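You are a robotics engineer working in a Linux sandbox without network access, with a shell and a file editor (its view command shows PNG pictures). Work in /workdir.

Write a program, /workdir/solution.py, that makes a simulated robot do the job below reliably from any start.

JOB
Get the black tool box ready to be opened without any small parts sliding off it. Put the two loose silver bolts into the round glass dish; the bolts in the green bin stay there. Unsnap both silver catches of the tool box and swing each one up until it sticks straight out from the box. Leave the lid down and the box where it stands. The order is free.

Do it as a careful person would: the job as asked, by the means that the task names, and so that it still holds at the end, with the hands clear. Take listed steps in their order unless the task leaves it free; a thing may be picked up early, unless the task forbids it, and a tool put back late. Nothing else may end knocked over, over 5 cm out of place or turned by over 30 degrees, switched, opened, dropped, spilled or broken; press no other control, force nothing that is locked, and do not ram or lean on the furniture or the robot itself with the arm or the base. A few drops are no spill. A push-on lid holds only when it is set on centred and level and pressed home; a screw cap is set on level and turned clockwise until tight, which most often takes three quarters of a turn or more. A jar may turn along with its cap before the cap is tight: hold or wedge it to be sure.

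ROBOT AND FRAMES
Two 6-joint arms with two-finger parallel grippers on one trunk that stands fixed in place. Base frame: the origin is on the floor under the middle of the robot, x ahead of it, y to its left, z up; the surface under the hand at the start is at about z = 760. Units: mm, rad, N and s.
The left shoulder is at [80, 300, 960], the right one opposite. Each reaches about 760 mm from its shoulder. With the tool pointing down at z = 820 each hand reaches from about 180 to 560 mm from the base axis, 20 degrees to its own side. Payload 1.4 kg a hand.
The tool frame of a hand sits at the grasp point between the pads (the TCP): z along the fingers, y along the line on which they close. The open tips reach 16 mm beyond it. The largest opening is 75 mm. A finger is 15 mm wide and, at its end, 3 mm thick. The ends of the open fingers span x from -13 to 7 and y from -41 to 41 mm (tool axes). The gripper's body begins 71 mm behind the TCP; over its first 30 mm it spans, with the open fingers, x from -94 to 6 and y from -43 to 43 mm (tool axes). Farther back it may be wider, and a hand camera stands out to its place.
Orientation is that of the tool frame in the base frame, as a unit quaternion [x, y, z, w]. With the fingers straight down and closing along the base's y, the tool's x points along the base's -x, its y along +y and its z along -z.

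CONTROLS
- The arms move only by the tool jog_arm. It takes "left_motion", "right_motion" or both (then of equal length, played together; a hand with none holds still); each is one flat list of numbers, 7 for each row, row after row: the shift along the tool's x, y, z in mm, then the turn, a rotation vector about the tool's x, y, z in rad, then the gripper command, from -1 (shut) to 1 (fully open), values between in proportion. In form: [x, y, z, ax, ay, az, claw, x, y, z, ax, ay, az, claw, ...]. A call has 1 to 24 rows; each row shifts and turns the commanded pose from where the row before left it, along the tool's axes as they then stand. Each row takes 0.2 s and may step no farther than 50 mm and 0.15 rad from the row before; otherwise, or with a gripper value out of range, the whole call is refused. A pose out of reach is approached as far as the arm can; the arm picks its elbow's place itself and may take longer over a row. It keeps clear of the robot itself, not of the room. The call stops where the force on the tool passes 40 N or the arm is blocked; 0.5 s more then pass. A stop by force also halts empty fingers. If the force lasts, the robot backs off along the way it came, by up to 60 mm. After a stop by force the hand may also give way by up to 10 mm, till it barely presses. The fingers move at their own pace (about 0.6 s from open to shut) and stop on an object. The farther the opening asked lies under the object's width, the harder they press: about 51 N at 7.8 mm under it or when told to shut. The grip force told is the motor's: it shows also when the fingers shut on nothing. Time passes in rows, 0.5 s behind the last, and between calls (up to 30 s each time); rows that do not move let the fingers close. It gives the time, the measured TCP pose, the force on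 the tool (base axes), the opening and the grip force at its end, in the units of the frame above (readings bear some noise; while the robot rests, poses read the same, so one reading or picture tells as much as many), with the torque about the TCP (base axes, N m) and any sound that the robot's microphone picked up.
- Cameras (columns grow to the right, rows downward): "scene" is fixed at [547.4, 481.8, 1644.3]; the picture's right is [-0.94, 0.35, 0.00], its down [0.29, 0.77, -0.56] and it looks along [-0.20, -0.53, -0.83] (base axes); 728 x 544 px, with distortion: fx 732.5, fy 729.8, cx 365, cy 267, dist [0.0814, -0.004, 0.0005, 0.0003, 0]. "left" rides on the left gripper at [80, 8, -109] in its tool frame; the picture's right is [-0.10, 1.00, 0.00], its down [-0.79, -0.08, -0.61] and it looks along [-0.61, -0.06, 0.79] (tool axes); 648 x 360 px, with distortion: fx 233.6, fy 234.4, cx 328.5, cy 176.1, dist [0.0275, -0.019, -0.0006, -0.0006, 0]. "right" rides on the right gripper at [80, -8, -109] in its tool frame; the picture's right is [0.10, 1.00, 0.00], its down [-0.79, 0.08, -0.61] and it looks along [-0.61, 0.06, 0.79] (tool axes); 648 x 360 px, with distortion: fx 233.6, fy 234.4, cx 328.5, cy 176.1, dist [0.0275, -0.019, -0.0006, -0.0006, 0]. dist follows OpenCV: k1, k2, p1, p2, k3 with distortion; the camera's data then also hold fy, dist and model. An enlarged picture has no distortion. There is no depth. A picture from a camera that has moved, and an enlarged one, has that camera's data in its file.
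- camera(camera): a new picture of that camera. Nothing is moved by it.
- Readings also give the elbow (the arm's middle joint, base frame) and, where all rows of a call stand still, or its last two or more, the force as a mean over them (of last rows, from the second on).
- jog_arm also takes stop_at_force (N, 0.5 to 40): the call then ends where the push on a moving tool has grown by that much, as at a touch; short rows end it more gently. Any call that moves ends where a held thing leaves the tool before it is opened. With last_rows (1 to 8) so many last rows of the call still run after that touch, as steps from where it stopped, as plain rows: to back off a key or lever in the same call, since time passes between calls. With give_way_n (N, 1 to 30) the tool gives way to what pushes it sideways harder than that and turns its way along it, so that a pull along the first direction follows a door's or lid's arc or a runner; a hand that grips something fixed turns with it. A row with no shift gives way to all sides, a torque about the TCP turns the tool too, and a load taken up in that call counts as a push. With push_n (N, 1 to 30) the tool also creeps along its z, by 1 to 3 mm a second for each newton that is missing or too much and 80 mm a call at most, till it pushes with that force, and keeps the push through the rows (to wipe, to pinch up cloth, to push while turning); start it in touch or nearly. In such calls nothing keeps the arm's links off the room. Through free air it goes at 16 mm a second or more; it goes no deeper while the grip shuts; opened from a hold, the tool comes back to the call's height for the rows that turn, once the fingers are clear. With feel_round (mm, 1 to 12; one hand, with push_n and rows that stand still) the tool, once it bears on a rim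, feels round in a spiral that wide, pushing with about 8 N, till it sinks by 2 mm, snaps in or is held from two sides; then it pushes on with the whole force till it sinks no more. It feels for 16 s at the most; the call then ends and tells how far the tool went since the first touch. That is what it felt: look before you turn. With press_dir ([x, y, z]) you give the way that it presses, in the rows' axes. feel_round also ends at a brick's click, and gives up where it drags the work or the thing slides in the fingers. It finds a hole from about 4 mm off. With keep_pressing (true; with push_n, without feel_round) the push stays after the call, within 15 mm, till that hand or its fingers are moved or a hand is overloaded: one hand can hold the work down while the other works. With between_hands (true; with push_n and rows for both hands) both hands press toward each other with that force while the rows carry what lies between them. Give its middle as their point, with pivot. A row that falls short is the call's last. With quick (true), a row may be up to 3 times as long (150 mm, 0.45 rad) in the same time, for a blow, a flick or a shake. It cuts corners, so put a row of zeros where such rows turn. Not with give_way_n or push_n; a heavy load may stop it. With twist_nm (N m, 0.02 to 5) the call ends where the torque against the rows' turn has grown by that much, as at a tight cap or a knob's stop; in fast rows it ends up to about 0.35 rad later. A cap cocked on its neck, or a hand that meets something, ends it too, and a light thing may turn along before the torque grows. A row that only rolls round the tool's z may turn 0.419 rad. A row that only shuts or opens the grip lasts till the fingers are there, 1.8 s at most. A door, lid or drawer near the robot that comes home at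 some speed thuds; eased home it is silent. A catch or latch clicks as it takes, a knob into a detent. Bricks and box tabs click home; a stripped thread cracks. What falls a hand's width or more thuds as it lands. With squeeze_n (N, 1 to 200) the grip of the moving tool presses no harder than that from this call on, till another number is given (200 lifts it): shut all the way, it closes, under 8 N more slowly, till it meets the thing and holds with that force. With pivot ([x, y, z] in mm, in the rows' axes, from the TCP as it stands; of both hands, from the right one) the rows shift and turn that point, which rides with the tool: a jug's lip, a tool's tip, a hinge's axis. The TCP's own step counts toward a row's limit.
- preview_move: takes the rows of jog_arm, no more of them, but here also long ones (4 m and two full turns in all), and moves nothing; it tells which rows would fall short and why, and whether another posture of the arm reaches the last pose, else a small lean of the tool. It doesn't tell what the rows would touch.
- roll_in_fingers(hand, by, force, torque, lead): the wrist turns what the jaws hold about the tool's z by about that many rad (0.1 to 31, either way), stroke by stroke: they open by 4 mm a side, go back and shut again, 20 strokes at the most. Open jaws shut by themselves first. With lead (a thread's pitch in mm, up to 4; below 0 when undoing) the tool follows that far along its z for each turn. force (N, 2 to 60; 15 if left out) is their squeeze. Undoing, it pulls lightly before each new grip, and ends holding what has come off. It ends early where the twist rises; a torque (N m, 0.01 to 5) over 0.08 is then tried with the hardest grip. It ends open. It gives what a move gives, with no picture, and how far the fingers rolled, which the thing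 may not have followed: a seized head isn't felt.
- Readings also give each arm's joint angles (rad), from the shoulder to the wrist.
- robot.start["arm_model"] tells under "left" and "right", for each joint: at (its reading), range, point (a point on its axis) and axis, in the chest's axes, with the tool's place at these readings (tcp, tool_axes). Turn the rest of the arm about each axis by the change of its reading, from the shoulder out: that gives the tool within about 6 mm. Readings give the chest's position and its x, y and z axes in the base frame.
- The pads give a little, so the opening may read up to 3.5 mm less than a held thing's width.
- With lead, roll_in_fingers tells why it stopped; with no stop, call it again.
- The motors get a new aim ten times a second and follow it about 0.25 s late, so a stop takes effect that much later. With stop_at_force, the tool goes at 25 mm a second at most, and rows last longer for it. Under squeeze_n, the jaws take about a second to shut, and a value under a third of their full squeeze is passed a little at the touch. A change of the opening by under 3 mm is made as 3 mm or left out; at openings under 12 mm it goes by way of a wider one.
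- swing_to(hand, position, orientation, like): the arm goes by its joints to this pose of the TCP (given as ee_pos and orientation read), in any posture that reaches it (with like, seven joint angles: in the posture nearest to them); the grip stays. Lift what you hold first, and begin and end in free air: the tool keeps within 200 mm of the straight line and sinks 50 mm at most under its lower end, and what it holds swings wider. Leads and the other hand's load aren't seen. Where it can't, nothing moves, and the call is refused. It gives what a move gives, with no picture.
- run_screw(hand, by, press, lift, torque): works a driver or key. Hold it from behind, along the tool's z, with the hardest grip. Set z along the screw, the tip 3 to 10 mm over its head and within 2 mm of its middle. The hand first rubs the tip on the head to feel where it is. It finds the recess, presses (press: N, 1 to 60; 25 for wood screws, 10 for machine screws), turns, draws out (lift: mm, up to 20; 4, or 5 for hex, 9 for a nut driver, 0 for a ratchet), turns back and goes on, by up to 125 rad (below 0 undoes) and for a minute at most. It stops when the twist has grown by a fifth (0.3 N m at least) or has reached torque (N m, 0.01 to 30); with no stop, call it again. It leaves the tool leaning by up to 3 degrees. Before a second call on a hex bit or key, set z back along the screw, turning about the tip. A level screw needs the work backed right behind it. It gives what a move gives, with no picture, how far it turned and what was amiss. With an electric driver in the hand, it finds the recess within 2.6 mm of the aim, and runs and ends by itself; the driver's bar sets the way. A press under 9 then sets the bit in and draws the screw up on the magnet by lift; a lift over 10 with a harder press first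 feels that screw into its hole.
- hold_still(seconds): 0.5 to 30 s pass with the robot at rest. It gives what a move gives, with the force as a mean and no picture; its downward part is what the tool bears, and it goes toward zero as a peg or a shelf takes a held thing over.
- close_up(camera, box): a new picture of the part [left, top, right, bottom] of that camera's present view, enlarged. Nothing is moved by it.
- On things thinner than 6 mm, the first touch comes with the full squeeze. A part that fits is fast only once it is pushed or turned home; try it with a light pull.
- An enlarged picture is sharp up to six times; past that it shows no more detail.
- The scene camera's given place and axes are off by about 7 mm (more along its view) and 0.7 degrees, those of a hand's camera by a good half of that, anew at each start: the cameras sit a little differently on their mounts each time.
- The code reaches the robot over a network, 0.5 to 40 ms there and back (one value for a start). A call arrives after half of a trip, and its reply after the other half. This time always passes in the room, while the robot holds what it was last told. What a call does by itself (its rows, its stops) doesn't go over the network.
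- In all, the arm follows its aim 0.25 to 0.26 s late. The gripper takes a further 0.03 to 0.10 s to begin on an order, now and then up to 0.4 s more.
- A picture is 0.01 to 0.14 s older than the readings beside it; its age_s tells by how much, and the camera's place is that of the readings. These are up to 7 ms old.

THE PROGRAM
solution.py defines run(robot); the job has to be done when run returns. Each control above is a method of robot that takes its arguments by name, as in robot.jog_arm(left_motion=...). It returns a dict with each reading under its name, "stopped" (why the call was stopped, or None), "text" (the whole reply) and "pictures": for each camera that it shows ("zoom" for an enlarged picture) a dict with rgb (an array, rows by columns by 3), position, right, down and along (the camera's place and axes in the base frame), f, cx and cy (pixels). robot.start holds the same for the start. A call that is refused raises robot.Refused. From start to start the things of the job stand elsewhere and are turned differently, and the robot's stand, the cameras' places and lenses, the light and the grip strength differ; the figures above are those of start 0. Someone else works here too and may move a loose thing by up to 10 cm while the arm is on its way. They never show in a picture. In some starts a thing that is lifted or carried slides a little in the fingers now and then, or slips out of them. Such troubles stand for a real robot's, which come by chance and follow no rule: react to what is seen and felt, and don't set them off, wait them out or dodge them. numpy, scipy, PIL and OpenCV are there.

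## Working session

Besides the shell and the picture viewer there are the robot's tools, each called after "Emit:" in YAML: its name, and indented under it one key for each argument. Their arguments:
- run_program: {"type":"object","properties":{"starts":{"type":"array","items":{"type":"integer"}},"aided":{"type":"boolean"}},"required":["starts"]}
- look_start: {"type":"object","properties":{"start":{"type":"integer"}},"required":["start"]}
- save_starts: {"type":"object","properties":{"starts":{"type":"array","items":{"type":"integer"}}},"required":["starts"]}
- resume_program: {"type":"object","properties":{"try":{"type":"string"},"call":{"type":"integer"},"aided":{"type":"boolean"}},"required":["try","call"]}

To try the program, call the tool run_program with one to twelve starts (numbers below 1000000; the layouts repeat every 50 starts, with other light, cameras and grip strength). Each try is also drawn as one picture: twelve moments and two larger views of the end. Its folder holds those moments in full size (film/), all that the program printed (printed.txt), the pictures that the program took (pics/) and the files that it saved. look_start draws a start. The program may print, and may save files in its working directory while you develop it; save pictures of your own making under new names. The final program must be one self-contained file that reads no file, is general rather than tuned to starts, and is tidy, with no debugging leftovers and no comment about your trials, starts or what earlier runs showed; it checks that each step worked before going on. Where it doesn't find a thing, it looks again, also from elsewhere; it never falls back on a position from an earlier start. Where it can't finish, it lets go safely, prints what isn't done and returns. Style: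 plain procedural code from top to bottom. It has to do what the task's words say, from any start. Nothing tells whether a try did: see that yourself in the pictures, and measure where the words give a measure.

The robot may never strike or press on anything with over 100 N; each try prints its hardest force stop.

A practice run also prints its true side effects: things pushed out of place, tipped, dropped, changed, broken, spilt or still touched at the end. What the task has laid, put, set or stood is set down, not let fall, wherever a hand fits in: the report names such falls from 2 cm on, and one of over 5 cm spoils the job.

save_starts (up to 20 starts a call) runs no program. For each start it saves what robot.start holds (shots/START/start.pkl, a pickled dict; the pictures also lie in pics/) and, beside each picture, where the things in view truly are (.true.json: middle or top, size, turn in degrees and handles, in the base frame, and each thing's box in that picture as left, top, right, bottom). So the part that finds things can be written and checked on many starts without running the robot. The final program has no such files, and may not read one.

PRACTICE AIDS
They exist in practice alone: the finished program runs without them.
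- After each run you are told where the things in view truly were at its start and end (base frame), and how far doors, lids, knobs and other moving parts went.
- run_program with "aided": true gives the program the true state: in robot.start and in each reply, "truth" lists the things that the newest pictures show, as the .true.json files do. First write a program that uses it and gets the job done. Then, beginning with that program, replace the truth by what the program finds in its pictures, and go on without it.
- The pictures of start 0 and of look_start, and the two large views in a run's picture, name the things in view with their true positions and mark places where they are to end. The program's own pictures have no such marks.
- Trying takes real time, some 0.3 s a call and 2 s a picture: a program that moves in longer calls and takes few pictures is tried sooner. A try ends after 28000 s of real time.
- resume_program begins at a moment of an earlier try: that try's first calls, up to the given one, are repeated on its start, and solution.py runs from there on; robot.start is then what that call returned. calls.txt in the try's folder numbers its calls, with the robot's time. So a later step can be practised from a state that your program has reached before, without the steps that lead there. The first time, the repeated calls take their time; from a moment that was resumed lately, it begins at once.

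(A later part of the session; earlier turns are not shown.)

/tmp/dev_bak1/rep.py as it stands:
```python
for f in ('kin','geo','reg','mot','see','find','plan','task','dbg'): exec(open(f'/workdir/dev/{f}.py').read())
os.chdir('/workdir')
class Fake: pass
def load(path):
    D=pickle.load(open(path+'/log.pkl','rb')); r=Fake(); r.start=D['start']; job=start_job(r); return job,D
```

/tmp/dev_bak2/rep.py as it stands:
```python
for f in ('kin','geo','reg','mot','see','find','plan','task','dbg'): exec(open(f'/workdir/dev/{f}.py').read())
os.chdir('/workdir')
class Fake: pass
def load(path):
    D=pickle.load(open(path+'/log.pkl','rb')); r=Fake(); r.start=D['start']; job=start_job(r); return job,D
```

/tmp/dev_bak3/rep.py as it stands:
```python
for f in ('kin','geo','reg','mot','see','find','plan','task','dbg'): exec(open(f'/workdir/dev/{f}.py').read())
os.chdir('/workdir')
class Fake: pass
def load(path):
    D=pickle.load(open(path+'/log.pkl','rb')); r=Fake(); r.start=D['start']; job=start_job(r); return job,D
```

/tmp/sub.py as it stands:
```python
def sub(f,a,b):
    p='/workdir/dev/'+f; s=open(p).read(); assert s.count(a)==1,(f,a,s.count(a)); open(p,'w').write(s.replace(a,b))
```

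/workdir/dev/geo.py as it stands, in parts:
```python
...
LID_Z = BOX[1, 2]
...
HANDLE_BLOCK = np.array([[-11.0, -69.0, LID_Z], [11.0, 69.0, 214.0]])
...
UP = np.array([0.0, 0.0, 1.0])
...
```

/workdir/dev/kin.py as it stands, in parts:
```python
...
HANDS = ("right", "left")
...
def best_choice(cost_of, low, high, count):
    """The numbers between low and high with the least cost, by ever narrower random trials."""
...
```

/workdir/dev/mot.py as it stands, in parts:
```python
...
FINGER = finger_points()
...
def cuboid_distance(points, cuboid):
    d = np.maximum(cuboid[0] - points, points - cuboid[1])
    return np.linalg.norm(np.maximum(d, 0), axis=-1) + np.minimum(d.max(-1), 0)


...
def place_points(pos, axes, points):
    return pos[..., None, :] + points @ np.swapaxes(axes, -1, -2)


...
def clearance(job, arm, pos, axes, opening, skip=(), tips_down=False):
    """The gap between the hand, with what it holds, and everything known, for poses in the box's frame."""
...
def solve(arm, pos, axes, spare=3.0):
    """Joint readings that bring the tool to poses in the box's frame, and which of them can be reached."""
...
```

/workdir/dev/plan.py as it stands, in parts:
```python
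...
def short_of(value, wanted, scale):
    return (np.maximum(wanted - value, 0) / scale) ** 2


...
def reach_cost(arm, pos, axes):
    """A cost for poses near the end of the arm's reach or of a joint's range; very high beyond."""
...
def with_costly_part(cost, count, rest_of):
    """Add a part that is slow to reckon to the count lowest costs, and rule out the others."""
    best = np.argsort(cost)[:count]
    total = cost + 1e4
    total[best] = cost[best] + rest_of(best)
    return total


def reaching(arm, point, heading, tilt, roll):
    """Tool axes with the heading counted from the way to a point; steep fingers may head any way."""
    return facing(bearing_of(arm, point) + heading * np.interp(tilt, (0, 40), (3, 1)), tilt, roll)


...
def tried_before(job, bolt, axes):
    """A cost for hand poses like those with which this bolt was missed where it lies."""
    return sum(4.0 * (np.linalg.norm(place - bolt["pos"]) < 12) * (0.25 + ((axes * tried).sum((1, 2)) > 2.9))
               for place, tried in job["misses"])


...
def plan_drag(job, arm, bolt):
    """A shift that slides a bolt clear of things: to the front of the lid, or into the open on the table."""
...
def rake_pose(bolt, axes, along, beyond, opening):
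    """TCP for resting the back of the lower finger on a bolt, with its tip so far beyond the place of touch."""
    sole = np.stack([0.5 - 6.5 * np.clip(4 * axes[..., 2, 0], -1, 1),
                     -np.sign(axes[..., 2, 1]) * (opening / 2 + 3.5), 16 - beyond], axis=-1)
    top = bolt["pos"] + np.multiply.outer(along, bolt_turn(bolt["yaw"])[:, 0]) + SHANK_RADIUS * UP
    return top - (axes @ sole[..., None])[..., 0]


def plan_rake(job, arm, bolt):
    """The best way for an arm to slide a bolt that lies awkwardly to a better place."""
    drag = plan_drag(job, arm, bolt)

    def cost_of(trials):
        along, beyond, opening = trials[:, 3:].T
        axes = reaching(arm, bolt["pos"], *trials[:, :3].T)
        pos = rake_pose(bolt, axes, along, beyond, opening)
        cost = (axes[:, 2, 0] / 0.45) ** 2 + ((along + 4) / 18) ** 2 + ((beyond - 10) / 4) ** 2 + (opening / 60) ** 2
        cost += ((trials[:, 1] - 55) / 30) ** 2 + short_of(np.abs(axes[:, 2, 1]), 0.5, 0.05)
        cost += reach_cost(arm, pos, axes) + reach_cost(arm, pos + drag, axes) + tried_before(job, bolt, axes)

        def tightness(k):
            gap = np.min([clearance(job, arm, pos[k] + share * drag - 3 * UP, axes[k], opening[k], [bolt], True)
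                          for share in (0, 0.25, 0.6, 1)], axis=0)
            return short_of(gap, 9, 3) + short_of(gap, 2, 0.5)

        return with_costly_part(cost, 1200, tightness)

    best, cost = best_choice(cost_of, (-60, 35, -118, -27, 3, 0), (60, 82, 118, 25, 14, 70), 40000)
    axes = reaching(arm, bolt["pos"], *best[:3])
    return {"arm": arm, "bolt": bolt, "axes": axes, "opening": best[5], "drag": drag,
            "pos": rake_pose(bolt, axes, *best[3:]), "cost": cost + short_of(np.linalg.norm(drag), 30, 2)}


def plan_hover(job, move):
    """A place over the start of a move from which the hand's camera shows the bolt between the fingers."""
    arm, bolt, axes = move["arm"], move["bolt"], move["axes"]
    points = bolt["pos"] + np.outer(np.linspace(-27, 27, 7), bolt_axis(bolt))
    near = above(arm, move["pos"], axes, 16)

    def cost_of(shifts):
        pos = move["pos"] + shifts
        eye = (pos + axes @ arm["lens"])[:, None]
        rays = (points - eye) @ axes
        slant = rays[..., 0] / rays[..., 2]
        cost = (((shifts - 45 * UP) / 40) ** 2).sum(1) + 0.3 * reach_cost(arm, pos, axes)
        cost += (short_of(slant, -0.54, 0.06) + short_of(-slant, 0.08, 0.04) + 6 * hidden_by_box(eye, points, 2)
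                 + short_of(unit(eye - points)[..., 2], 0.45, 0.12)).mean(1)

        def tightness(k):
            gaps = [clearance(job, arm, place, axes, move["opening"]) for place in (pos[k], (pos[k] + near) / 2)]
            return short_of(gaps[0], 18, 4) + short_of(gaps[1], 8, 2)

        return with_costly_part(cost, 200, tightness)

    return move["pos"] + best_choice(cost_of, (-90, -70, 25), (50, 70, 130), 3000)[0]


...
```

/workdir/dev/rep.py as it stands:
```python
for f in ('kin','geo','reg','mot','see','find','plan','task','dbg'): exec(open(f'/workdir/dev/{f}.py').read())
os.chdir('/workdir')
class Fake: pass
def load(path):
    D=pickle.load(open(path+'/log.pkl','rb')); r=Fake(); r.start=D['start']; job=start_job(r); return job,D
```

```bash
cd /workdir; cat > /tmp/t45.py <<'E'
exec(open('/workdir/dev/rep.py').read())
job,D=load('runs/014_start7')
def say_rake(job,P):
    arm,b,axes=P['arm'],P['bolt'],P['axes']; q,ok=solve(arm,P['pos'],axes,0)
    return '%s c%5.1f t%.0f gap%.0f'%(arm['name'][0],P['cost'],np.degrees(np.arccos(-axes[2,2])),clearance(job,arm,P['pos'],axes,P['opening'],[b],True))
rng=np.random.default_rng(5); C=[]
cases=[((679.5,0),(56.5,-3),-58)]+[((rng.choice([679.5,679.5,629.5]),rng.choice([0,50,100])),(rng.uniform(40,85),rng.uniform(-70,10)),rng.uniform(-180,180)) for k in range(23)]
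for box,p,yaw in cases:
    b=dict(pos=np.r_[p,LID_Z+7],yaw=np.radians(yaw),floor=LID_Z); job['bolts']=[b]
    for h in HANDS: job[h]['x'][:]=0; job[h]['x'][:3]=np.r_[box,760]
    t0=time.time(); R=plan_rake(job,job['right'],b); t1=time.time()-t0; o=say_rake(job,R); c=R['cost']
    if c>8: L=plan_rake(job,job['left'],b); o+=' | '+say_rake(job,L); c=min(c,L['cost'])
    C.append(c)
    if c>3: print(box,np.round(p),round(yaw),'R%.0f'%np.hypot(box[0]+p[0]-60,box[1]+p[1]+300),o,'%.1fs'%t1,flush=True)
print(np.sort(C))
E
python3 /tmp/t45.py; python3 - <<'E'
import glob,re
for f in sorted(glob.glob('/workdir/runs/02[234]*/notes.txt')):
    L=open(f).read().split('\n')
    for i,l in enumerate(L):
        if 'hover False' in l and '12216' not in f: print(f[14:-10],re.findall(r'\[(\S+ \S+ y\d+)',L[i-3])[:2],'->',re.findall(r'\[(\S+ \S+ y\d+)',L[i+1])[:2])
E
```

```text
(679.5, 0) [56. -3.] -58 R738 r c222.7 t71 gap-5 | l c263.6 t72 gap-6 3.1s
(np.float64(679.5), np.int64(0)) [ 85. -18.] -96 R759 r c  5.7 t74 gap5 3.3s
(np.float64(679.5), np.int64(50)) [84.  2.] 124 R786 r c516.8 t82 gap-9 | l c 44.1 t79 gap-1 3.2s
(np.float64(679.5), np.int64(50)) [ 62. -16.] -158 R759 r c225.5 t82 gap-5 | l c315.5 t67 gap-6 3.1s
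(np.float64(679.5), np.int64(100)) [ 79. -52.] 142 R781 r c 20.6 t78 gap1 | l c199.2 t69 gap-5 3.3s
(np.float64(679.5), np.int64(100)) [ 63. -29.] -95 R776 r c  8.2 t75 gap5 | l c251.9 t79 gap-6 3.3s
(np.float64(679.5), np.int64(50)) [ 83. -38.] 157 R768 r c 10.4 t78 gap2 | l c238.8 t65 gap-5 3.1s
(np.float64(679.5), np.int64(50)) [ 51. -11.] 63 R751 r c 75.2 t78 gap-2 | l c257.2 t60 gap-6 3.3s
(np.float64(679.5), np.int64(0)) [ 71. -19.] -44 R746 r c 13.2 t78 gap1 | l c200.8 t67 gap-5 3.1s
(np.float64(629.5), np.int64(100)) [73. -5.] -125 R754 r c  5.6 t75 gap4 3.2s
(np.float64(679.5), np.int64(100)) [ 78. -38.] 19 R786 r c  6.9 t78 gap4 3.9s
(np.float64(679.5), np.int64(50)) [ 83. -45.] -35 R766 r c  6.1 t78 gap4 3.2s
(np.float64(679.5), np.int64(0)) [ 59. -19.] 157 R734 r c 13.7 t79 gap1 | l c300.7 t71 gap-6 3.3s
[  0.     0.04   0.12   0.44   0.49   0.57   1.07   1.17   1.61   2.11   2.32   5.56   5.7    6.12   6.93   8.15  10.38  13.24  13.73  20.6   44.09  75.25 222.73 225.49]
022_start172 ['77 -87 y33', '-61 -172 y62'] -> ['4 -119 y55', '77 -87 y33']
023_start1101 ['43 -186 y164', '-9 -50 y89'] -> ['18 -94 y148', '-9 -61 y88']
023_start2206 ['-68 -6 y131', '2 -106 y158'] -> ['60 -142 y156', '-68 -6 y131']
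023_start4408 ['-56 -167 y216', '51 -89 y356'] -> ['40 -176 y240', '51 -89 y355']
023_start5559 ['52 -71 y174', '32 -170 y302'] -> ['52 -71 y174', '-5 -118 y300']
023_start9963 ['-55 -72 y74', '-11 -176 y284'] -> ['-11 -176 y284', '-55 -141 y69']
024_start821 ['-42 -22 y250', '1 -158 y341'] -> ['-42 -22 y249', '60 -131 y8']
```

```bash
cd /workdir; python3 - <<'E'
exec(open('/tmp/sub.py').read())
s=open('/workdir/dev/plan.py').read(); a=s.index('def plan_rake('); b=s.index('def plan_hover(')
s=s[:a]+'''def plan_rake(job, arm, bolt):
    """The best way for an arm to slide a bolt that lies awkwardly to a better place, or part of the way there."""
    drag = plan_drag(job, arm, bolt)
    ridge = FINGER[(FINGER[:, 1] > 0) & (FINGER[:, 0] == 7) & (FINGER[:, 2] < 0)]

    def cost_of(trials):
        along, beyond, opening, share = trials[:, 3:].T
        axes = reaching(arm, bolt["pos"], *trials[:, :3].T)
        pos, shift = rake_pose(bolt, axes, along, beyond, opening), np.outer(share, drag)
        cost = (axes[:, 2, 0] / 0.45) ** 2 + ((along + 4) / 18) ** 2 + ((beyond - 10) / 4) ** 2 + (opening / 60) ** 2
        cost += ((trials[:, 1] - 55) / 30) ** 2 + short_of(np.abs(axes[:, 2, 1]), 0.5, 0.05) + 8 * (1 - share)
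        cost += short_of(np.linalg.norm(shift, axis=1), 30, 2) + tried_before(job, bolt, axes)
        cost += reach_cost(arm, pos, axes) + reach_cost(arm, pos + shift, axes)
        # A first, quick look at whether the back of the lower finger gets past the handle.
        lower = (ridge + np.multiply.outer(opening, [[0, 0.5, 0]])) * [1, 0, 0]
        cost += 0
        def tightness(k):
            gap = np.min([clearance(job, arm, pos[k] + part * shift[k] - 2 * UP, axes[k], opening[k], [bolt], True)
                          for part in (0, 0.25, 0.6, 1)], axis=0)
            return short_of(gap, 9, 3) + short_of(gap, 2, 0.5)

        return with_costly_part(cost, 1200, tightness)

    best, cost = best_choice(cost_of, (-60, 35, -118, -27, 3, 0, 0.25), (60, 82, 118, 27, 14, 70, 1), 60000)
    axes = reaching(arm, bolt["pos"], *best[:3])
    return {"arm": arm, "bolt": bolt, "axes": axes, "opening": best[5], "drag": best[6] * drag,
            "pos": rake_pose(bolt, axes, *best[3:6]), "cost": cost}


'''+s[b:]
s=s.replace('''        lower = (ridge + np.multiply.outer(opening, [[0, 0.5, 0]])) * [1, 0, 0]
        cost += 0
''','''        back = ridge + np.multiply.outer(opening, [[0, 0.5, 0]])
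        back[..., 1] *= -np.sign(axes[:, 2:, 1])
        cost += short_of(cuboid_distance(place_points(pos, axes, back), HANDLE_BLOCK).min(1), 4, 1)

''')
open('/workdir/dev/plan.py','w').write(s)
E
python3 /tmp/t45.py
```

```text
(679.5, 0) [56. -3.] -58 R738 r c 11.2 t77 gap4 | l c 48.9 t82 gap-1 3.4s
(np.float64(679.5), np.int64(0)) [ 85. -18.] -96 R759 r c  5.6 t74 gap8 3.4s
(np.float64(679.5), np.int64(50)) [84.  2.] 124 R786 r c595.2 t82 gap-9 | l c  9.9 t77 gap5 3.2s
(np.float64(679.5), np.int64(50)) [ 62. -16.] -158 R759 r c 54.8 t82 gap-1 | l c351.7 t82 gap-7 3.8s
(np.float64(679.5), np.int64(100)) [ 79. -52.] 142 R781 r c 13.9 t79 gap2 | l c265.0 t82 gap-6 3.9s
(np.float64(629.5), np.int64(100)) [ 41. -13.] -180 R722 r c  6.9 t79 gap4 3.5s
(np.float64(679.5), np.int64(100)) [ 63. -29.] -95 R776 r c  7.8 t75 gap6 3.6s
(np.float64(679.5), np.int64(50)) [ 83. -38.] 157 R768 r c  8.7 t78 gap3 | l c242.1 t82 gap-5 3.5s
(np.float64(679.5), np.int64(50)) [ 51. -11.] 63 R751 r c 15.3 t80 gap1 | l c 16.3 t79 gap3 3.3s
(np.float64(679.5), np.int64(0)) [ 71. -19.] -44 R746 r c  7.7 t77 gap3 3.6s
(np.float64(629.5), np.int64(100)) [73. -5.] -125 R754 r c  5.2 t76 gap5 3.6s
(np.float64(679.5), np.int64(100)) [ 78. -38.] 19 R786 r c  7.6 t79 gap4 3.6s
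(np.float64(679.5), np.int64(50)) [ 83. -45.] -35 R766 r c  5.4 t77 gap5 3.3s
(np.float64(679.5), np.int64(0)) [ 59. -19.] 157 R734 r c  7.8 t79 gap4 3.5s
[ 0.02  0.04  0.19  0.51  0.66  0.85  1.12  1.43  1.63  1.97  5.22  5.45  5.6   6.89  7.64  7.68  7.8   7.83  8.67  9.93 11.18 13.87 15.27 54.81]
```

```bash
cd /workdir; ls; wc -l dev/*.py; cat mk.sh nt.sh; ls runs | tail -20
```

```text
__pycache__
dev
mk.sh
mm.py
mont.py
nt.sh
pics
runs
shots
solution.py
start0
sv.py
tab.py
tab2.py
    27 dev/cal.py
    66 dev/dbg.py
     9 dev/drop.py
    11 dev/e1.py
    13 dev/e10.py
    21 dev/e11.py
    27 dev/e2.py
    10 dev/e3.py
    24 dev/e4.py
    39 dev/e5.py
    23 dev/e6.py
    35 dev/e7.py
    73 dev/e8.py
    10 dev/e9.py
   224 dev/find.py
    80 dev/fit.py
    24 dev/geo.py
    84 dev/kin.py
   108 dev/lib.py
   203 dev/mot.py
   245 dev/plan.py
   209 dev/reg.py
     5 dev/rep.py
    28 dev/res.py
    76 dev/see.py
    57 dev/spy.py
   332 dev/task.py
  2063 total
#!/bin/bash
cd /workdir; (for f in "$@"; do cat dev/$f.py; done) > solution.py
#!/bin/bash
# brief notes of a run: only the unusual lines
for d in runs/$1_start*; do echo "== $d $(cat $d/printed.txt | tr '\n' ' ' | cut -c1-300)"; python3 - $d <<'P'
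import sys,re
L=open(sys.argv[1]+'/notes.txt').read().split('\n'); out=[]
for l in L:
    w=l.split()
    if len(w)<2: continue
    k=w[1]
    if k=='pinch': out.append('P%s%s'%(w[2],w[3]))
    elif k=='RAKE': out.append('RAKE%s%s'%(w[2],w[3]))
    elif k=='refit': out.append('f'+w[-1])
    elif k=='take': out.append('T' if w[2]=='True' else 'MISS')
    elif k=='down': out.append('D'+re.sub(r'\s+',' ',l[l.index('['):l.index(']')+1]))
    elif k=='bolts': out.append({'find_loose_bolts':'L','check_dish':'C','search_bolt':'S'}[w[2]]+'('+','.join(re.findall(r's(\S+)\]',l)[:3])+')')
    elif k=='catch': out.append('%s%.0f/%s'%(w[2][0],float(w[4]),w[5]))
    elif k=='dish':
        if float(w[-1])<.8: out.append('dish'+w[-1])
    elif k=='work':
        if w[2]!='True': out.append('<'+l+'>')
    elif k=='look': out.append('unpl:'+w[3][:5])
    else: out.append('<'+l[:170]+'>')
print('  ',' '.join(out))
P
done
022_start369
022_start400
023_start10014
023_start1101
023_start11165
023_start12216
023_start2206
023_start3357
023_start4408
023_start5559
023_start6610
023_start7761
023_start8812
023_start9963
024_start1027
024_start517
024_start618
024_start720
024_start821
024_start923
```

```bash
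cd /workdir; cat dev/kin.py dev/geo.py dev/reg.py dev/mot.py
```

```text
import cv2
import numpy as np
from scipy.optimize import least_squares, minimize
from scipy.spatial.transform import Rotation

HANDS = ("right", "left")
JOINTS = [0, 1, 3, 4, 5, 6]              # the readings hold a dummy third joint

# Links of an arm in mm, with the arm pointing straight up.
SHOULDER = np.array([20.0, 0.0, 0.0])
UPPER_ARM = np.array([0.0, 0.0, 264.0])
FOREARM = np.array([-60.0, 0.0, 245.0])
WRIST = np.array([0.0, 0.0, 74.0])
HAND = np.array([44.0, 0.0, 166.3])


def turn(axis, angle):
    """Rotation matrices about x, y or z (0, 1, 2) for an angle or an array of angles."""
    angle = np.asarray(angle, float)
    i, j = (axis + 1) % 3, (axis + 2) % 3
    m = np.zeros(angle.shape + (3, 3))
    m[..., axis, axis] = 1
    m[..., i, i] = m[..., j, j] = np.cos(angle)
    m[..., j, i] = np.sin(angle)
    m[..., i, j] = -np.sin(angle)
    return m


def from_rotvec(v):
    return Rotation.from_rotvec(v).as_matrix()


def to_rotvec(m):
    return Rotation.from_matrix(m).as_rotvec()


def unit(v):
    return v / np.maximum(np.linalg.norm(v, axis=-1, keepdims=True), 1e-9)


def facing(heading, tilt, roll=0.0):
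    """Tool axes from degrees: fingers tilted from straight down toward a heading, then rolled."""
    return turn(2, np.radians(heading)) @ turn(1, np.radians(180.0 - tilt)) @ turn(2, np.radians(roll))


def forward(arm, q):
    """TCP and tool axes in the base frame for joint angles (last axis)."""
    pitch = np.cumsum(q[..., 1:4], axis=-1)
    swing, wrist = turn(2, q[..., 0]), turn(1, pitch[..., 2])
    reach = SHOULDER + turn(1, pitch[..., 0]) @ UPPER_ARM + turn(1, pitch[..., 1]) @ FOREARM + wrist @ WRIST
    axes = swing @ wrist @ turn(0, q[..., 4] - np.pi / 2) @ turn(2, q[..., 5])
    return arm["root"] + (swing @ reach[..., None])[..., 0] + axes @ HAND, axes


def inverse(arm, pos, axes):
    """Joint angles with the elbow up, and how many mm the arm could stretch farther."""
    centre = pos - axes @ HAND - arm["root"]
    swing = np.arctan2(centre[..., 1], centre[..., 0])
    m = turn(2, -swing) @ axes
    pitch = np.arctan2(m[..., 0, 2], m[..., 2, 2])
    pitch = np.where(pitch < -np.pi / 2, pitch + 2 * np.pi, pitch)
    out = np.hypot(centre[..., 0], centre[..., 1]) - SHOULDER[0] - WRIST[2] * np.sin(pitch)
    up = centre[..., 2] - WRIST[2] * np.cos(pitch)
    a, b, span = np.linalg.norm(UPPER_ARM), np.linalg.norm(FOREARM), np.hypot(out, up)
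    bend = np.arccos(np.clip((span ** 2 - a * a - b * b) / (2 * a * b), -1, 1))
    shoulder = np.arctan2(out, up) - np.arctan2(b * np.sin(bend), a + b * np.cos(bend))
    elbow = bend - np.arctan2(FOREARM[0], FOREARM[2])
    yaw = np.pi / 2 - np.arcsin(np.clip(m[..., 1, 2], -1, 1))
    roll = np.arctan2(m[..., 1, 0], m[..., 1, 1])
    return np.stack([swing, shoulder, elbow, pitch - shoulder - elbow, yaw, roll], axis=-1), a + b - span

def best_choice(cost_of, low, high, count):
    """The numbers between low and high with the least cost, by ever narrower random trials."""
    rng = np.random.default_rng(2)
    low, high = np.array(low, float), np.array(high, float)
    trials = rng.uniform(low, high, (count, len(low)))
    for spread, keep in ((0.06, 50), (0.03, 25), (0.015, 10), (0.007, 1)):
        costs = cost_of(trials)
        best = trials[np.argsort(costs)[:keep]]
        trials = np.repeat(best, count // 20 // keep + 4, 0)
        trials = np.vstack([best, np.clip(trials + rng.normal(0, spread, trials.shape) * (high - low), low, high)])
    return best[0], costs.min()



# The tool box in its own frame: origin on the table under its middle, x to its back, y to its left.
TABLE_Z = 760.0
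BOX = np.array([[-100.0, -200.0, 0.8], [100.0, 200.0, 176.3]])
LID_Z = BOX[1, 2]
HANDLE = np.array([[[-11.0, -69.0, 205.0], [11.0, 69.0, 214.0]],
                   [[-8.0, -68.0, LID_Z], [8.0, -55.0, 205.0]], [[-8.0, 55.0, LID_Z], [8.0, 68.0, 205.0]]])
HANDLE_BLOCK = np.array([[-11.0, -69.0, LID_Z], [11.0, 69.0, 214.0]])
CATCH_Y = {"right": -112.0, "left": 112.0}
CATCH_HINGE = np.array([-102.5, 0.0, 138.0])
CATCH_PLATE = np.array([[-10.7, -15.3, -59.7], [-10.7, 15.3, -59.7], [-10.7, 15.3, 2.0], [-10.7, -15.3, 2.0]])
BOLT_LENGTH, SHANK_RADIUS, HEAD_RADIUS, BOLT_AXIS_Z = 58.0, 5.0, 10.0, 7.0
DISH_RADIUS, DISH_HEIGHT, DISH_FLOOR = 44.3, 24.0, 4.0
UP = np.array([0.0, 0.0, 1.0])

# Outline of the finger on the +y side as its camera sees it: x, distance from the pad's face, z.
FINGER_OUTLINE = np.array([[7.5, 21.8, -50.0], [7.5, 6.5, -13.1], [7.5, 1.7, 14.0], [7.5, 0.0, 14.0],
                           [-9.8, 0.0, 14.0], [-39.2, 0.0, -30.0]])

# Where things are sought, in the same frame: areas as (x0, y0, x1, y1), and spots to look at.
LID_AREA, TABLE_AREA = (-115, -215, 115, 215), (-260, -620, 170, -225)
LID_SPOTS = [(0, y, LID_Z) for y in (-130, 0, 130)]
TABLE_SPOTS = [(x, y, 0) for y in (-290, -430, -570) for x in (-110, 20)] + [(-150, y, 0) for y in (-140, 10, 160)]
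RELEASE_OPENING = 19.0

# ---------------------------------------------------------------- cameras
# Each camera has a running estimate of 16 numbers: the box (x, y, z, yaw), the errors of
# the arm's six joint readings, and the shift and turn of the camera on its mount.
BOX_PART, JOINT_PART, MOUNT_SHIFT, MOUNT_TURN = slice(0, 4), slice(4, 10), slice(10, 13), slice(13, 16)


def camera_pose(view, x, in_tool=False):
    """Where a view was taken from, in the box's frame or the tool's, under estimates x."""
    pos = view["read_pos"] + x[..., MOUNT_SHIFT] @ view["read_axes"].T
    axes = view["read_axes"] @ from_rotvec(x[..., MOUNT_TURN])
    if "q" not in view:
        return into_box(x, pos, axes)
    tcp, tool = forward(view["arm"], view["q"])
    pos, axes = (pos - tcp) @ tool, tool.T @ axes
    if in_tool:
        return pos, axes
    tcp, tool = forward(view["arm"], view["q"] + x[..., JOINT_PART])
    return into_box(x, tcp + (tool @ pos[..., None])[..., 0], tool @ axes)


def into_box(x, pos, axes):
    back = turn(2, -x[..., 3])
    return (back @ (pos - x[..., :3])[..., None])[..., 0], back @ axes


def project(view, points, pose=None):
    """Pixels of points (n by 3); what is outside the lens's field lands far outside the picture."""
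    pos, axes = pose or view["pose"]
    c = (points - pos[..., None, :]) @ axes
    a, b = (c[..., i] / np.maximum(c[..., 2], 1e-3) for i in (0, 1))
    k1, k2, p1, p2, _ = view["dist"]
    r2 = np.minimum(a * a + b * b, 3.5)
    gain = 1 + r2 * (k1 + k2 * r2)
    a, b = np.clip(a, -4, 4), np.clip(b, -4, 4)
    return np.stack([a * gain + 2 * p1 * a * b + p2 * (r2 + 2 * a * a),
                     b * gain + 2 * p2 * a * b + p1 * (r2 + 2 * b * b)], axis=-1) * view["focal"] + view["centre"]


def sample(image, pixels):
    """Bilinear values at an array (rows by columns by 2) of pixels; zero outside."""
    return cv2.remap(image, pixels.astype(np.float32), None, cv2.INTER_LINEAR)


def make_view(picture):
    axes = np.column_stack([picture[k] for k in ("right", "down", "along")])
    return {"image": 16 * np.sqrt(picture["rgb"].astype(np.float32)),
            "clear": np.pad(np.ones(np.subtract(picture["rgb"].shape[:2], 6), np.float32), 3),
            "read_pos": np.array(picture["position"], float), "read_axes": Rotation.from_matrix(axes).as_matrix(),
            "focal": np.array([picture["f"], picture.get("fy", picture["f"])]),
            "centre": np.array([picture["cx"], picture["cy"]]), "dist": picture.get("dist", np.zeros(5))}


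def hide(view, points, pose=None, margin=2):
    """Mark the convex body with these corners as blocking the view."""
    outline = cv2.convexHull(np.round(project(view, points, pose)).astype(np.int32))
    cv2.fillConvexPoly(view["clear"], outline, 0.0)
    cv2.polylines(view["clear"], [outline], True, 0.0, 2 * margin + 1)


def corners(cuboid):
    return np.array([[x, y, z] for x in cuboid[:, 0] for y in cuboid[:, 1] for z in cuboid[:, 2]])


def edge_points(a, b, count):
    """Rows of point and direction along the edge from a to b."""
    t = (np.arange(count)[:, None] + 1.0) / (count + 1)
    return np.hstack([a + (b - a) * t, np.tile(unit(b - a), (count, 1))])


def cuboid_edges(cuboid, eye, count):
    """The edges of a standing cuboid that can be seen from eye."""
    rows, c = [], corners(cuboid)
    for i in range(8):
        for axis in range(3):
            if i & (4 >> axis):
                continue
            a, b = c[i], c[i | (4 >> axis)]
            sight = unit(eye - (a + b) / 2) * np.sign(a - cuboid.mean(0))
            sight[axis] = -1
            if sight.max() > 0.06:
                rows.append(edge_points(a, b, count))
    return rows


def catch_point(side, angle, point):
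    """A point of a catch, given from its hinge, when the catch is swung up by angle degrees."""
    return CATCH_HINGE + [0, CATCH_Y[side], 0] + point @ turn(1, np.radians(angle)).T


def catch_edges(side, angle):
    c = catch_point(side, angle, CATCH_PLATE)
    return [edge_points(c[i - 1], c[i], 6) for i in range(4)]


def passes_through(eye, points, cuboid):
    """Which sight lines from eye to the points pass through the cuboid."""
    ray = points - eye
    ray = np.where(np.abs(ray) < 1e-6, 1e-6, ray)
    a, b = (cuboid[0] - eye) / ray, (cuboid[1] - eye) / ray
    return np.maximum(np.minimum(a, b).max(-1), 0) < np.minimum(np.maximum(a, b).min(-1), 1)


def hidden_by_box(eye, points, margin):
    """Which points the box or its handle hide from eye, with these grown by a margin."""
    return np.any([passes_through(eye, points, part + [[-margin], [margin]]) for part in (BOX, *HANDLE)], axis=0)


def box_edges(eye, shut_catches):
    handle = np.vstack([edge for part, count in zip(HANDLE + [[0.5], [-0.5]], (14, 3, 3))
                        for edge in cuboid_edges(part, eye, count)])
    rows = cuboid_edges(BOX, eye, 24) + [handle[~hidden_by_box(eye, handle[:, :3], -1)]]
    if eye[0] < BOX[0, 0] - 80:
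        for side in shut_catches:
            rows += catch_edges(side, 0)
    return np.vstack(rows)


def finger_edges(opening):
    rows = []
    for side in (-1, 1):
        c = (FINGER_OUTLINE + [0, opening / 2, 0]) * [1, side, 1]
        rows += [edge_points(c[i], c[i + 1], count) for i, count in ((0, 15), (1, 15), (4, 20))]
    return np.vstack(rows)


def edge_distances(image):
    """For eight directions, each pixel's distance to the nearest straight edge with that normal."""
    smooth = cv2.GaussianBlur(image, (0, 0), 0.8)
    gx, gy = (cv2.Sobel(smooth, -1, i, 1 - i, scale=1 / 8) for i in (1, 0))
    xx, xy, yy = (cv2.GaussianBlur((a * b).sum(2), (0, 0), 1.5) for a, b in ((gx, gx), (gx, gy), (gy, gy)))
    split = np.hypot(xx - yy, 2 * xy)
    strength = np.sqrt((xx + yy + split) / 2) - 2 * np.sqrt(np.abs(xx + yy - split) / 2)
    angle = np.arctan2(2 * xy, xx - yy) / 2
    crest = (strength > 2.5) & (strength > 0.8 * cv2.dilate(strength, np.ones((3, 3))))
    return np.array([cv2.distanceTransform(np.uint8(~crest | (np.abs(np.sin(angle - k * np.pi / 8)) > 0.27)),
                                           cv2.DIST_L2, 3) for k in range(8)])


def edge_pixels(view, edges, pose):
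    pixels = project(view, edges[:, :3], pose)
    along = unit(project(view, edges[:, :3] + edges[:, 3:], pose) - pixels)
    return pixels, along, along @ [[0, 1], [-1, 0]]


def edge_slopes(view, edges, x, normals, in_tool):
    """How far each edge moves along its normal in the picture for a change of each number of x."""
    moved = project(view, edges[:, :3], camera_pose(view, x + np.vstack([np.zeros(16), 1e-4 * np.eye(16)]), in_tool))
    return ((moved[1:] - moved[0]) * normals).sum(2).T / 1e-4


def search_pose(view, edges, x, cov, in_tool):
    """Among many estimates that cov allows, the one that lays the most edges on the picture's."""
    rng = np.random.default_rng(0)
    distances = edge_distances(view["image"])
    pixels, _, normals = edge_pixels(view, edges, camera_pose(view, x, in_tool))
    bins = np.round(np.arctan2(normals[:, 1], normals[:, 0]) * 8 / np.pi).astype(int) % 8
    near = np.abs(pixels - view["centre"]).max(1) < 500
    slopes = edge_slopes(view, edges[near], x, normals[near], in_tool)
    weight = np.linalg.inv(cov)
    cloud = x + rng.standard_normal((12000, 16)) @ np.linalg.cholesky(cov).T
    for blur, keep in ((8.0, 300), (5.0, 150), (3.0, 60), (2.0, 30), (1.5, 1)):
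        pixels = project(view, edges[:, :3], camera_pose(view, cloud, in_tool))
        column, row = (np.clip(pixels[..., i] + 0.5, 0, view["clear"].shape[1 - i] - 1).astype(int) for i in (0, 1))
        fit = np.where(view["clear"][row, column] > 0, np.exp(-0.5 * (distances[bins, row, column] / blur) ** 2), 0.3)
        score = fit.mean(1) - 0.002 * (((cloud - x) @ weight) * (cloud - x)).sum(1)
        best = cloud[np.argsort(-score)[:keep]]
        spread = np.linalg.cholesky(np.linalg.inv(weight + 8 * slopes.T @ slopes / (len(slopes) * blur ** 2)))
        cloud = np.vstack([best, np.repeat(best, 3000 // keep, 0) + rng.standard_normal((3000, 16)) @ spread.T])
    return best[0]


def match_edges(view, edges, pose, reach):
    """Offset along its normal from each edge to the strongest contrast within reach, and that contrast."""
    pixels, along, normals = edge_pixels(view, edges, pose)
    steps = np.arange(-reach - 1, reach + 1.01, 0.5)
    line = pixels[:, None] + steps[:, None] * normals[:, None]
    profile = sum(sample(view["image"], line + k * along[:, None]) for k in range(-2, 3)) / 5
    contrast = np.linalg.norm(profile[:, 2:] - profile[:, :-2], axis=2)
    rows, k = np.arange(len(edges)), contrast[:, 1:-1].argmax(1) + 1
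    before, peak, after = contrast[rows, k - 1], contrast[rows, k], contrast[rows, k + 1]
    offset = steps[k + 1] + np.clip(0.25 * (before - after) / np.minimum(before - 2 * peak + after, -1e-6), -0.5, 0.5)
    # The square root that lifts the dark tones also shifts an edge toward its dark side.
    offset += 0.35 * np.sign((profile[rows, k + 2] - profile[rows, k]).sum(1))
    return offset, normals, np.where(sample(view["clear"], line).min(1) > 0.99, peak, np.nan)


def register(view, estimate, edges, in_tool=False):
    """Update a camera's estimate so that the edges lie on the picture's; False if they do not fit."""
    prior, weight = estimate["x"], np.linalg.inv(estimate["cov"])
    view["fit"] = 0, 0, 0
    if np.sum(np.abs(project(view, edges[:, :3], camera_pose(view, prior, in_tool)) - view["centre"]).max(1) < 400) < 25:
        return False
    x = search_pose(view, edges[::2], prior, estimate["cov"], in_tool)
    for reach in (4, 3, 2, 2, 2, 2):
        pose = camera_pose(view, x, in_tool)
        offset, normals, contrast = match_edges(view, edges, pose, reach)
        sigma = np.maximum(1.5, 1.5 * view["focal"][0] / np.linalg.norm(edges[:, :3] - pose[0], axis=1))
        trust = np.clip((np.nan_to_num(contrast) - 5) / 15, 0, 1) / (1 + (3 * offset / reach) ** 2) / sigma ** 2
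        slopes = edge_slopes(view, edges, x, normals, in_tool)
        gained = weight + slopes.T @ (trust[:, None] * slopes)
        x = x + np.linalg.solve(gained, slopes.T @ (trust * offset) - weight @ (x - prior))
    fitting = np.sum((contrast > 8) & (np.abs(offset) < 1))
    view["fit"] = fitting, np.isfinite(contrast).sum(), (x - prior) @ weight @ (x - prior)
    if fitting < max(25, 0.3 * np.isfinite(contrast).sum()):
        return False
    estimate.update(x=x, cov=np.linalg.inv(gained))
    return True


# ---------------------------------------------------------------- room for the hand
def finger_points():
    """Points over the surface of the +y finger, with the pad's face at y = 0."""
    rows = []
    for z in (15.5, 10, 3, -5, -13, -22, -32, -44, -57, -71, -90):
        far = np.interp(z, (-62, -30, 15.5), (-92, -40, -6))
        thick = np.interp(z, (-71, -15, 15.5), (28, 6.5, 3))
        rows += [(x, y, z) for x in np.linspace(far, 7, int((7 - far) / 11) + 2) for y in (0, thick)]
    return np.array(rows)


FINGER = finger_points()


def hand_spheres(arm, opening):
    """Centres (tool frame) and radii of spheres that cover the fingers, the wrist, the camera and the load."""
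    finger = FINGER + np.multiply.outer(opening, [[0, 0.5, 0]])
    body = [(x, y, -86, 15) for x in (-79, -56, -32, -9) for y in (-28, 0, 28)]
    body += [(-44, 0, z, 34) for z in (-115, -145)] + [(-44, 0, -175, 45), (-44, 0, -225, 50)]
    body += [(x, arm["lens"][1], -112, 9) for x in (10, 25, 40, 55)] + [(*arm["lens"], 16)]
    body = np.array(body + arm["load"], float)
    centres = [finger, finger * [1, -1, 1], np.broadcast_to(body[:, :3], np.shape(opening) + (len(body), 3))]
    return np.concatenate(centres, axis=-2), np.r_[np.zeros(2 * len(FINGER)), body[:, 3]]


def cuboid_distance(points, cuboid):
    d = np.maximum(cuboid[0] - points, points - cuboid[1])
    return np.linalg.norm(np.maximum(d, 0), axis=-1) + np.minimum(d.max(-1), 0)


def bolt_axis(bolt):
    return np.array([np.cos(bolt["yaw"]), np.sin(bolt["yaw"]), 0.0])


def bolt_distance(points, bolt):
    """Distance to a bolt, whose axis points from its head to its tail."""
    d = points - bolt["pos"]
    along = d @ bolt_axis(bolt)
    across = np.sqrt(np.maximum((d * d).sum(-1) - along ** 2, 0))
    shank = np.hypot(np.maximum(np.abs(along) - BOLT_LENGTH / 2, 0), across) - SHANK_RADIUS
    head = np.hypot(np.maximum(np.abs(along + 25.5) - 3.5, 0), np.maximum(across - HEAD_RADIUS, 0))
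    return np.minimum(shank, head)


def dish_distance(points, centre):
    ring = np.abs(np.linalg.norm(points[..., :2] - centre[:2], axis=-1) - DISH_RADIUS + 1.5) - 1.5
    return np.hypot(np.maximum(ring, 0), np.maximum(points[..., 2] - DISH_HEIGHT, 0))


def catch_cuboid(job, side):
    plate = catch_point(side, job["catches"][side], np.vstack([CATCH_PLATE, CATCH_PLATE + [10, 0, 0]]))
    return np.array([plate.min(0), plate.max(0)])


def place_points(pos, axes, points):
    return pos[..., None, :] + points @ np.swapaxes(axes, -1, -2)


def things_distance(job, points, skip=()):
    """Distance to the handle, the catches, the dish and the bolts, less what is named in skip."""
    gaps = [cuboid_distance(points, HANDLE_BLOCK)]
    gaps += [cuboid_distance(points, catch_cuboid(job, side)) for side in HANDS if side not in skip]
    gaps += [bolt_distance(points, bolt) for bolt in job["bolts"] + job["laid"] if not any(bolt is s for s in skip)]
    if job["dish"] is not None:
        gaps.append(dish_distance(points, job["dish"]))
    return np.min(gaps, axis=0)


def clearance(job, arm, pos, axes, opening, skip=(), tips_down=False):
    """The gap between the hand, with what it holds, and everything known, for poses in the box's frame."""
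    centres, radii = hand_spheres(arm, opening)
    points = place_points(pos, axes, centres)
    ground = np.minimum(cuboid_distance(points, BOX), points[..., 2])
    if tips_down:
        ground = np.where(centres[..., 2] > -35, np.inf, ground)
    return (np.minimum(ground, things_distance(job, points, skip)) - radii).min(-1)


# ---------------------------------------------------------------- moving
class Stuck(Exception):
    """A step cannot be done."""


def joints(job, arm):
    """The joint readings, with the left arm's mirrored ones counted like the right arm's."""
    q = np.array(job["reading"][arm["name"] + "_joint angles"])[JOINTS]
    return q if arm["name"] == "right" else q * [-1, 1, 1, 1, -1, -1] + [0, 0, 0, 0, np.pi, 0]


def opening_of(job, arm):
    return job["reading"][arm["name"] + "_opening"]


def pose_at(arm, q):
    """The true pose of the tool in the box's frame at these joint readings."""
    return into_box(arm["x"], *forward(arm, q + arm["x"][JOINT_PART]))


def hand_pose(job, arm):
    return pose_at(arm, joints(job, arm))


def solve(arm, pos, axes, spare=3.0):
    """Joint readings that bring the tool to poses in the box's frame, and which of them can be reached."""
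    yaw = turn(2, arm["x"][3])
    true, stretch = inverse(arm, pos @ yaw.T + arm["x"][:3], yaw @ axes)
    q = true - arm["x"][JOINT_PART]
    low, high = arm["limits"][:, 0] + 0.03, arm["limits"][:, 1] - 0.03
    return q, (stretch > spare) & np.all((np.minimum(q, true) > low) & (np.maximum(q, true) < high), axis=-1)


def blend(arm, waypoints, mm, rad):
    """Joint readings along straight joint moves through the waypoints, the first one left out."""
    steps = []
    for a, b in zip(waypoints[:-1], waypoints[1:]):
        pos, axes = forward(arm, np.linspace(a, b, 9))
        spin = np.linalg.norm(to_rotvec(np.swapaxes(axes[:-1], 1, 2) @ axes[1:]), axis=1)
        count = 1 + int(8 * max(np.linalg.norm(np.diff(pos, axis=0), axis=1).max() / mm, spin.max() / rad))
        steps.append(np.linspace(a, b, count + 1)[1:])
    return np.vstack(steps)


def play(job, arm, path, openings=None):
    """Jog through a path of joint readings; False if a call was stopped or fell short."""
    name = arm["name"]
    pos, axes = forward(arm, np.vstack([arm["aim"], path]))
    back = np.swapaxes(axes[:-1], -1, -2)
    openings = np.broadcast_to(arm["opening"] if openings is None else openings, len(path))
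    rows = np.column_stack([(back @ np.diff(pos, axis=0)[..., None])[..., 0], to_rotvec(back @ axes[1:]),
                            np.clip(openings / 37.5 - 1, -1, 1)])
    arm["opening"] = openings[-1]
    for first in range(0, len(rows), 24):
        try:
            reading = job["robot"].jog_arm(**{name + "_motion": rows[first:first + 24].ravel().tolist()})
        except job["robot"].Refused as refusal:
            reading = dict(job["reading"], stopped=str(refusal))
        job["reading"] = reading
        if reading["stopped"] or any("out of reach" in key for key in reading):
            arm.update(aim=joints(job, arm), lead=np.zeros(6))
            return False
    arm["aim"] = path[-1]
    return True


def set_opening(job, arm, opening):
    play(job, arm, arm["aim"][None], opening)


def trim(job, arm, pos, axes, height_weight=1.0):
    """In free air, lead the command by what the tool still lacks of a place, mostly with the light wrist joints."""
    weights, ease = np.array([1, 1, height_weight]), np.array([0.002, 0.0015, 0.003, 0.01, 0.01, 0])
    for _ in range(5):
        here = pose_at(arm, joints(job, arm) + np.vstack([np.zeros(6), np.diag(ease)]))[0] * weights
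        error, slopes = pos * weights - here[0], here[1:] - here[0]
        if np.linalg.norm(error) < 1.2:
            break
        step = ease * (slopes @ np.linalg.solve(slopes.T @ slopes + 0.3 * np.eye(3), error))
        if not play(job, arm, (arm["aim"] + np.clip(step, -0.04, 0.04))[None]):
            return
    arm["lead"] = arm["aim"] - solve(arm, pos, axes)[0]


def glide(job, arm, pos, axes, mm=15.0, openings=None):
    """Go along a straight line to a pose, with the opening changing evenly between two values if given."""
    pos0, axes0 = pose_at(arm, arm["aim"] - arm["lead"])
    spin = to_rotvec(axes0.T @ axes)
    count = 1 + int(max(np.linalg.norm(pos - pos0) / mm, np.linalg.norm(spin) * max(200 / mm, 10),
                        0 if openings is None else np.ptp(openings) / 4))
    t = np.arange(1, count + 1)[:, None] / count
    path, reached = solve(arm, pos0 + (pos - pos0) * t, axes0 @ from_rotvec(spin * t), spare=0.3)
    if openings is not None:
        openings = np.interp(t[:, 0], (0, 1), openings)
    return reached.all() and play(job, arm, path + arm["lead"], openings)


def travel(job, arm, pos, axes, opening=None):
    """Move to a pose by the shortest way found that keeps clear of things; False if it does not get there."""
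    goal, reached = solve(arm, pos, axes, spare=1.0)
    if not reached:
        return False
    rng = np.random.default_rng(1)
    start, width = joints(job, arm), max(opening_of(job, arm), opening or 0)
    start_gap, goal_gap = clearance(job, arm, *pose_at(arm, np.array([start, goal])), width)
    routes = [[start, goal]]
    for k in range(600):
        shares = [rng.uniform(0.1, 0.9)] if k < 250 else [rng.uniform(0, 0.3), rng.uniform(0.7, 1)]
        pos, axes = pose_at(arm, start + np.outer(shares, goal - start))
        away = rng.uniform([-150, -120, -20], [10, 60, 150], (len(shares), 3)) * rng.uniform(0.2, 1.3)
        via, reached = solve(arm, pos + away, axes @ from_rotvec(rng.normal(0, 0.15, (len(shares), 3))))
        if reached.all():
            routes.append([start, *via, goal])
    routes.sort(key=lambda route: np.linalg.norm(np.diff(route, axis=0) * [4, 4, 3, 2, 1.5, 0.5], axis=1).sum())
    for margin, slack in ((22.0, 1.5), (10.0, 1.5), (4.0, 5.0)):
        for route in routes:
            pos, axes = pose_at(arm, blend(arm, route, 15, 0.08))
            needed = np.minimum(start_gap + 0.15 * np.linalg.norm(pos - pose_at(arm, start)[0], axis=1),
                                goal_gap + 0.15 * np.linalg.norm(pos - pos[-1], axis=1))
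            if np.all(clearance(job, arm, pos, axes, width) > np.minimum(margin, needed - slack)):
                arm["lead"] = np.zeros(6)
                return play(job, arm, blend(arm, [arm["aim"]] + route[1:], 40, 0.135), opening)
    return False
```

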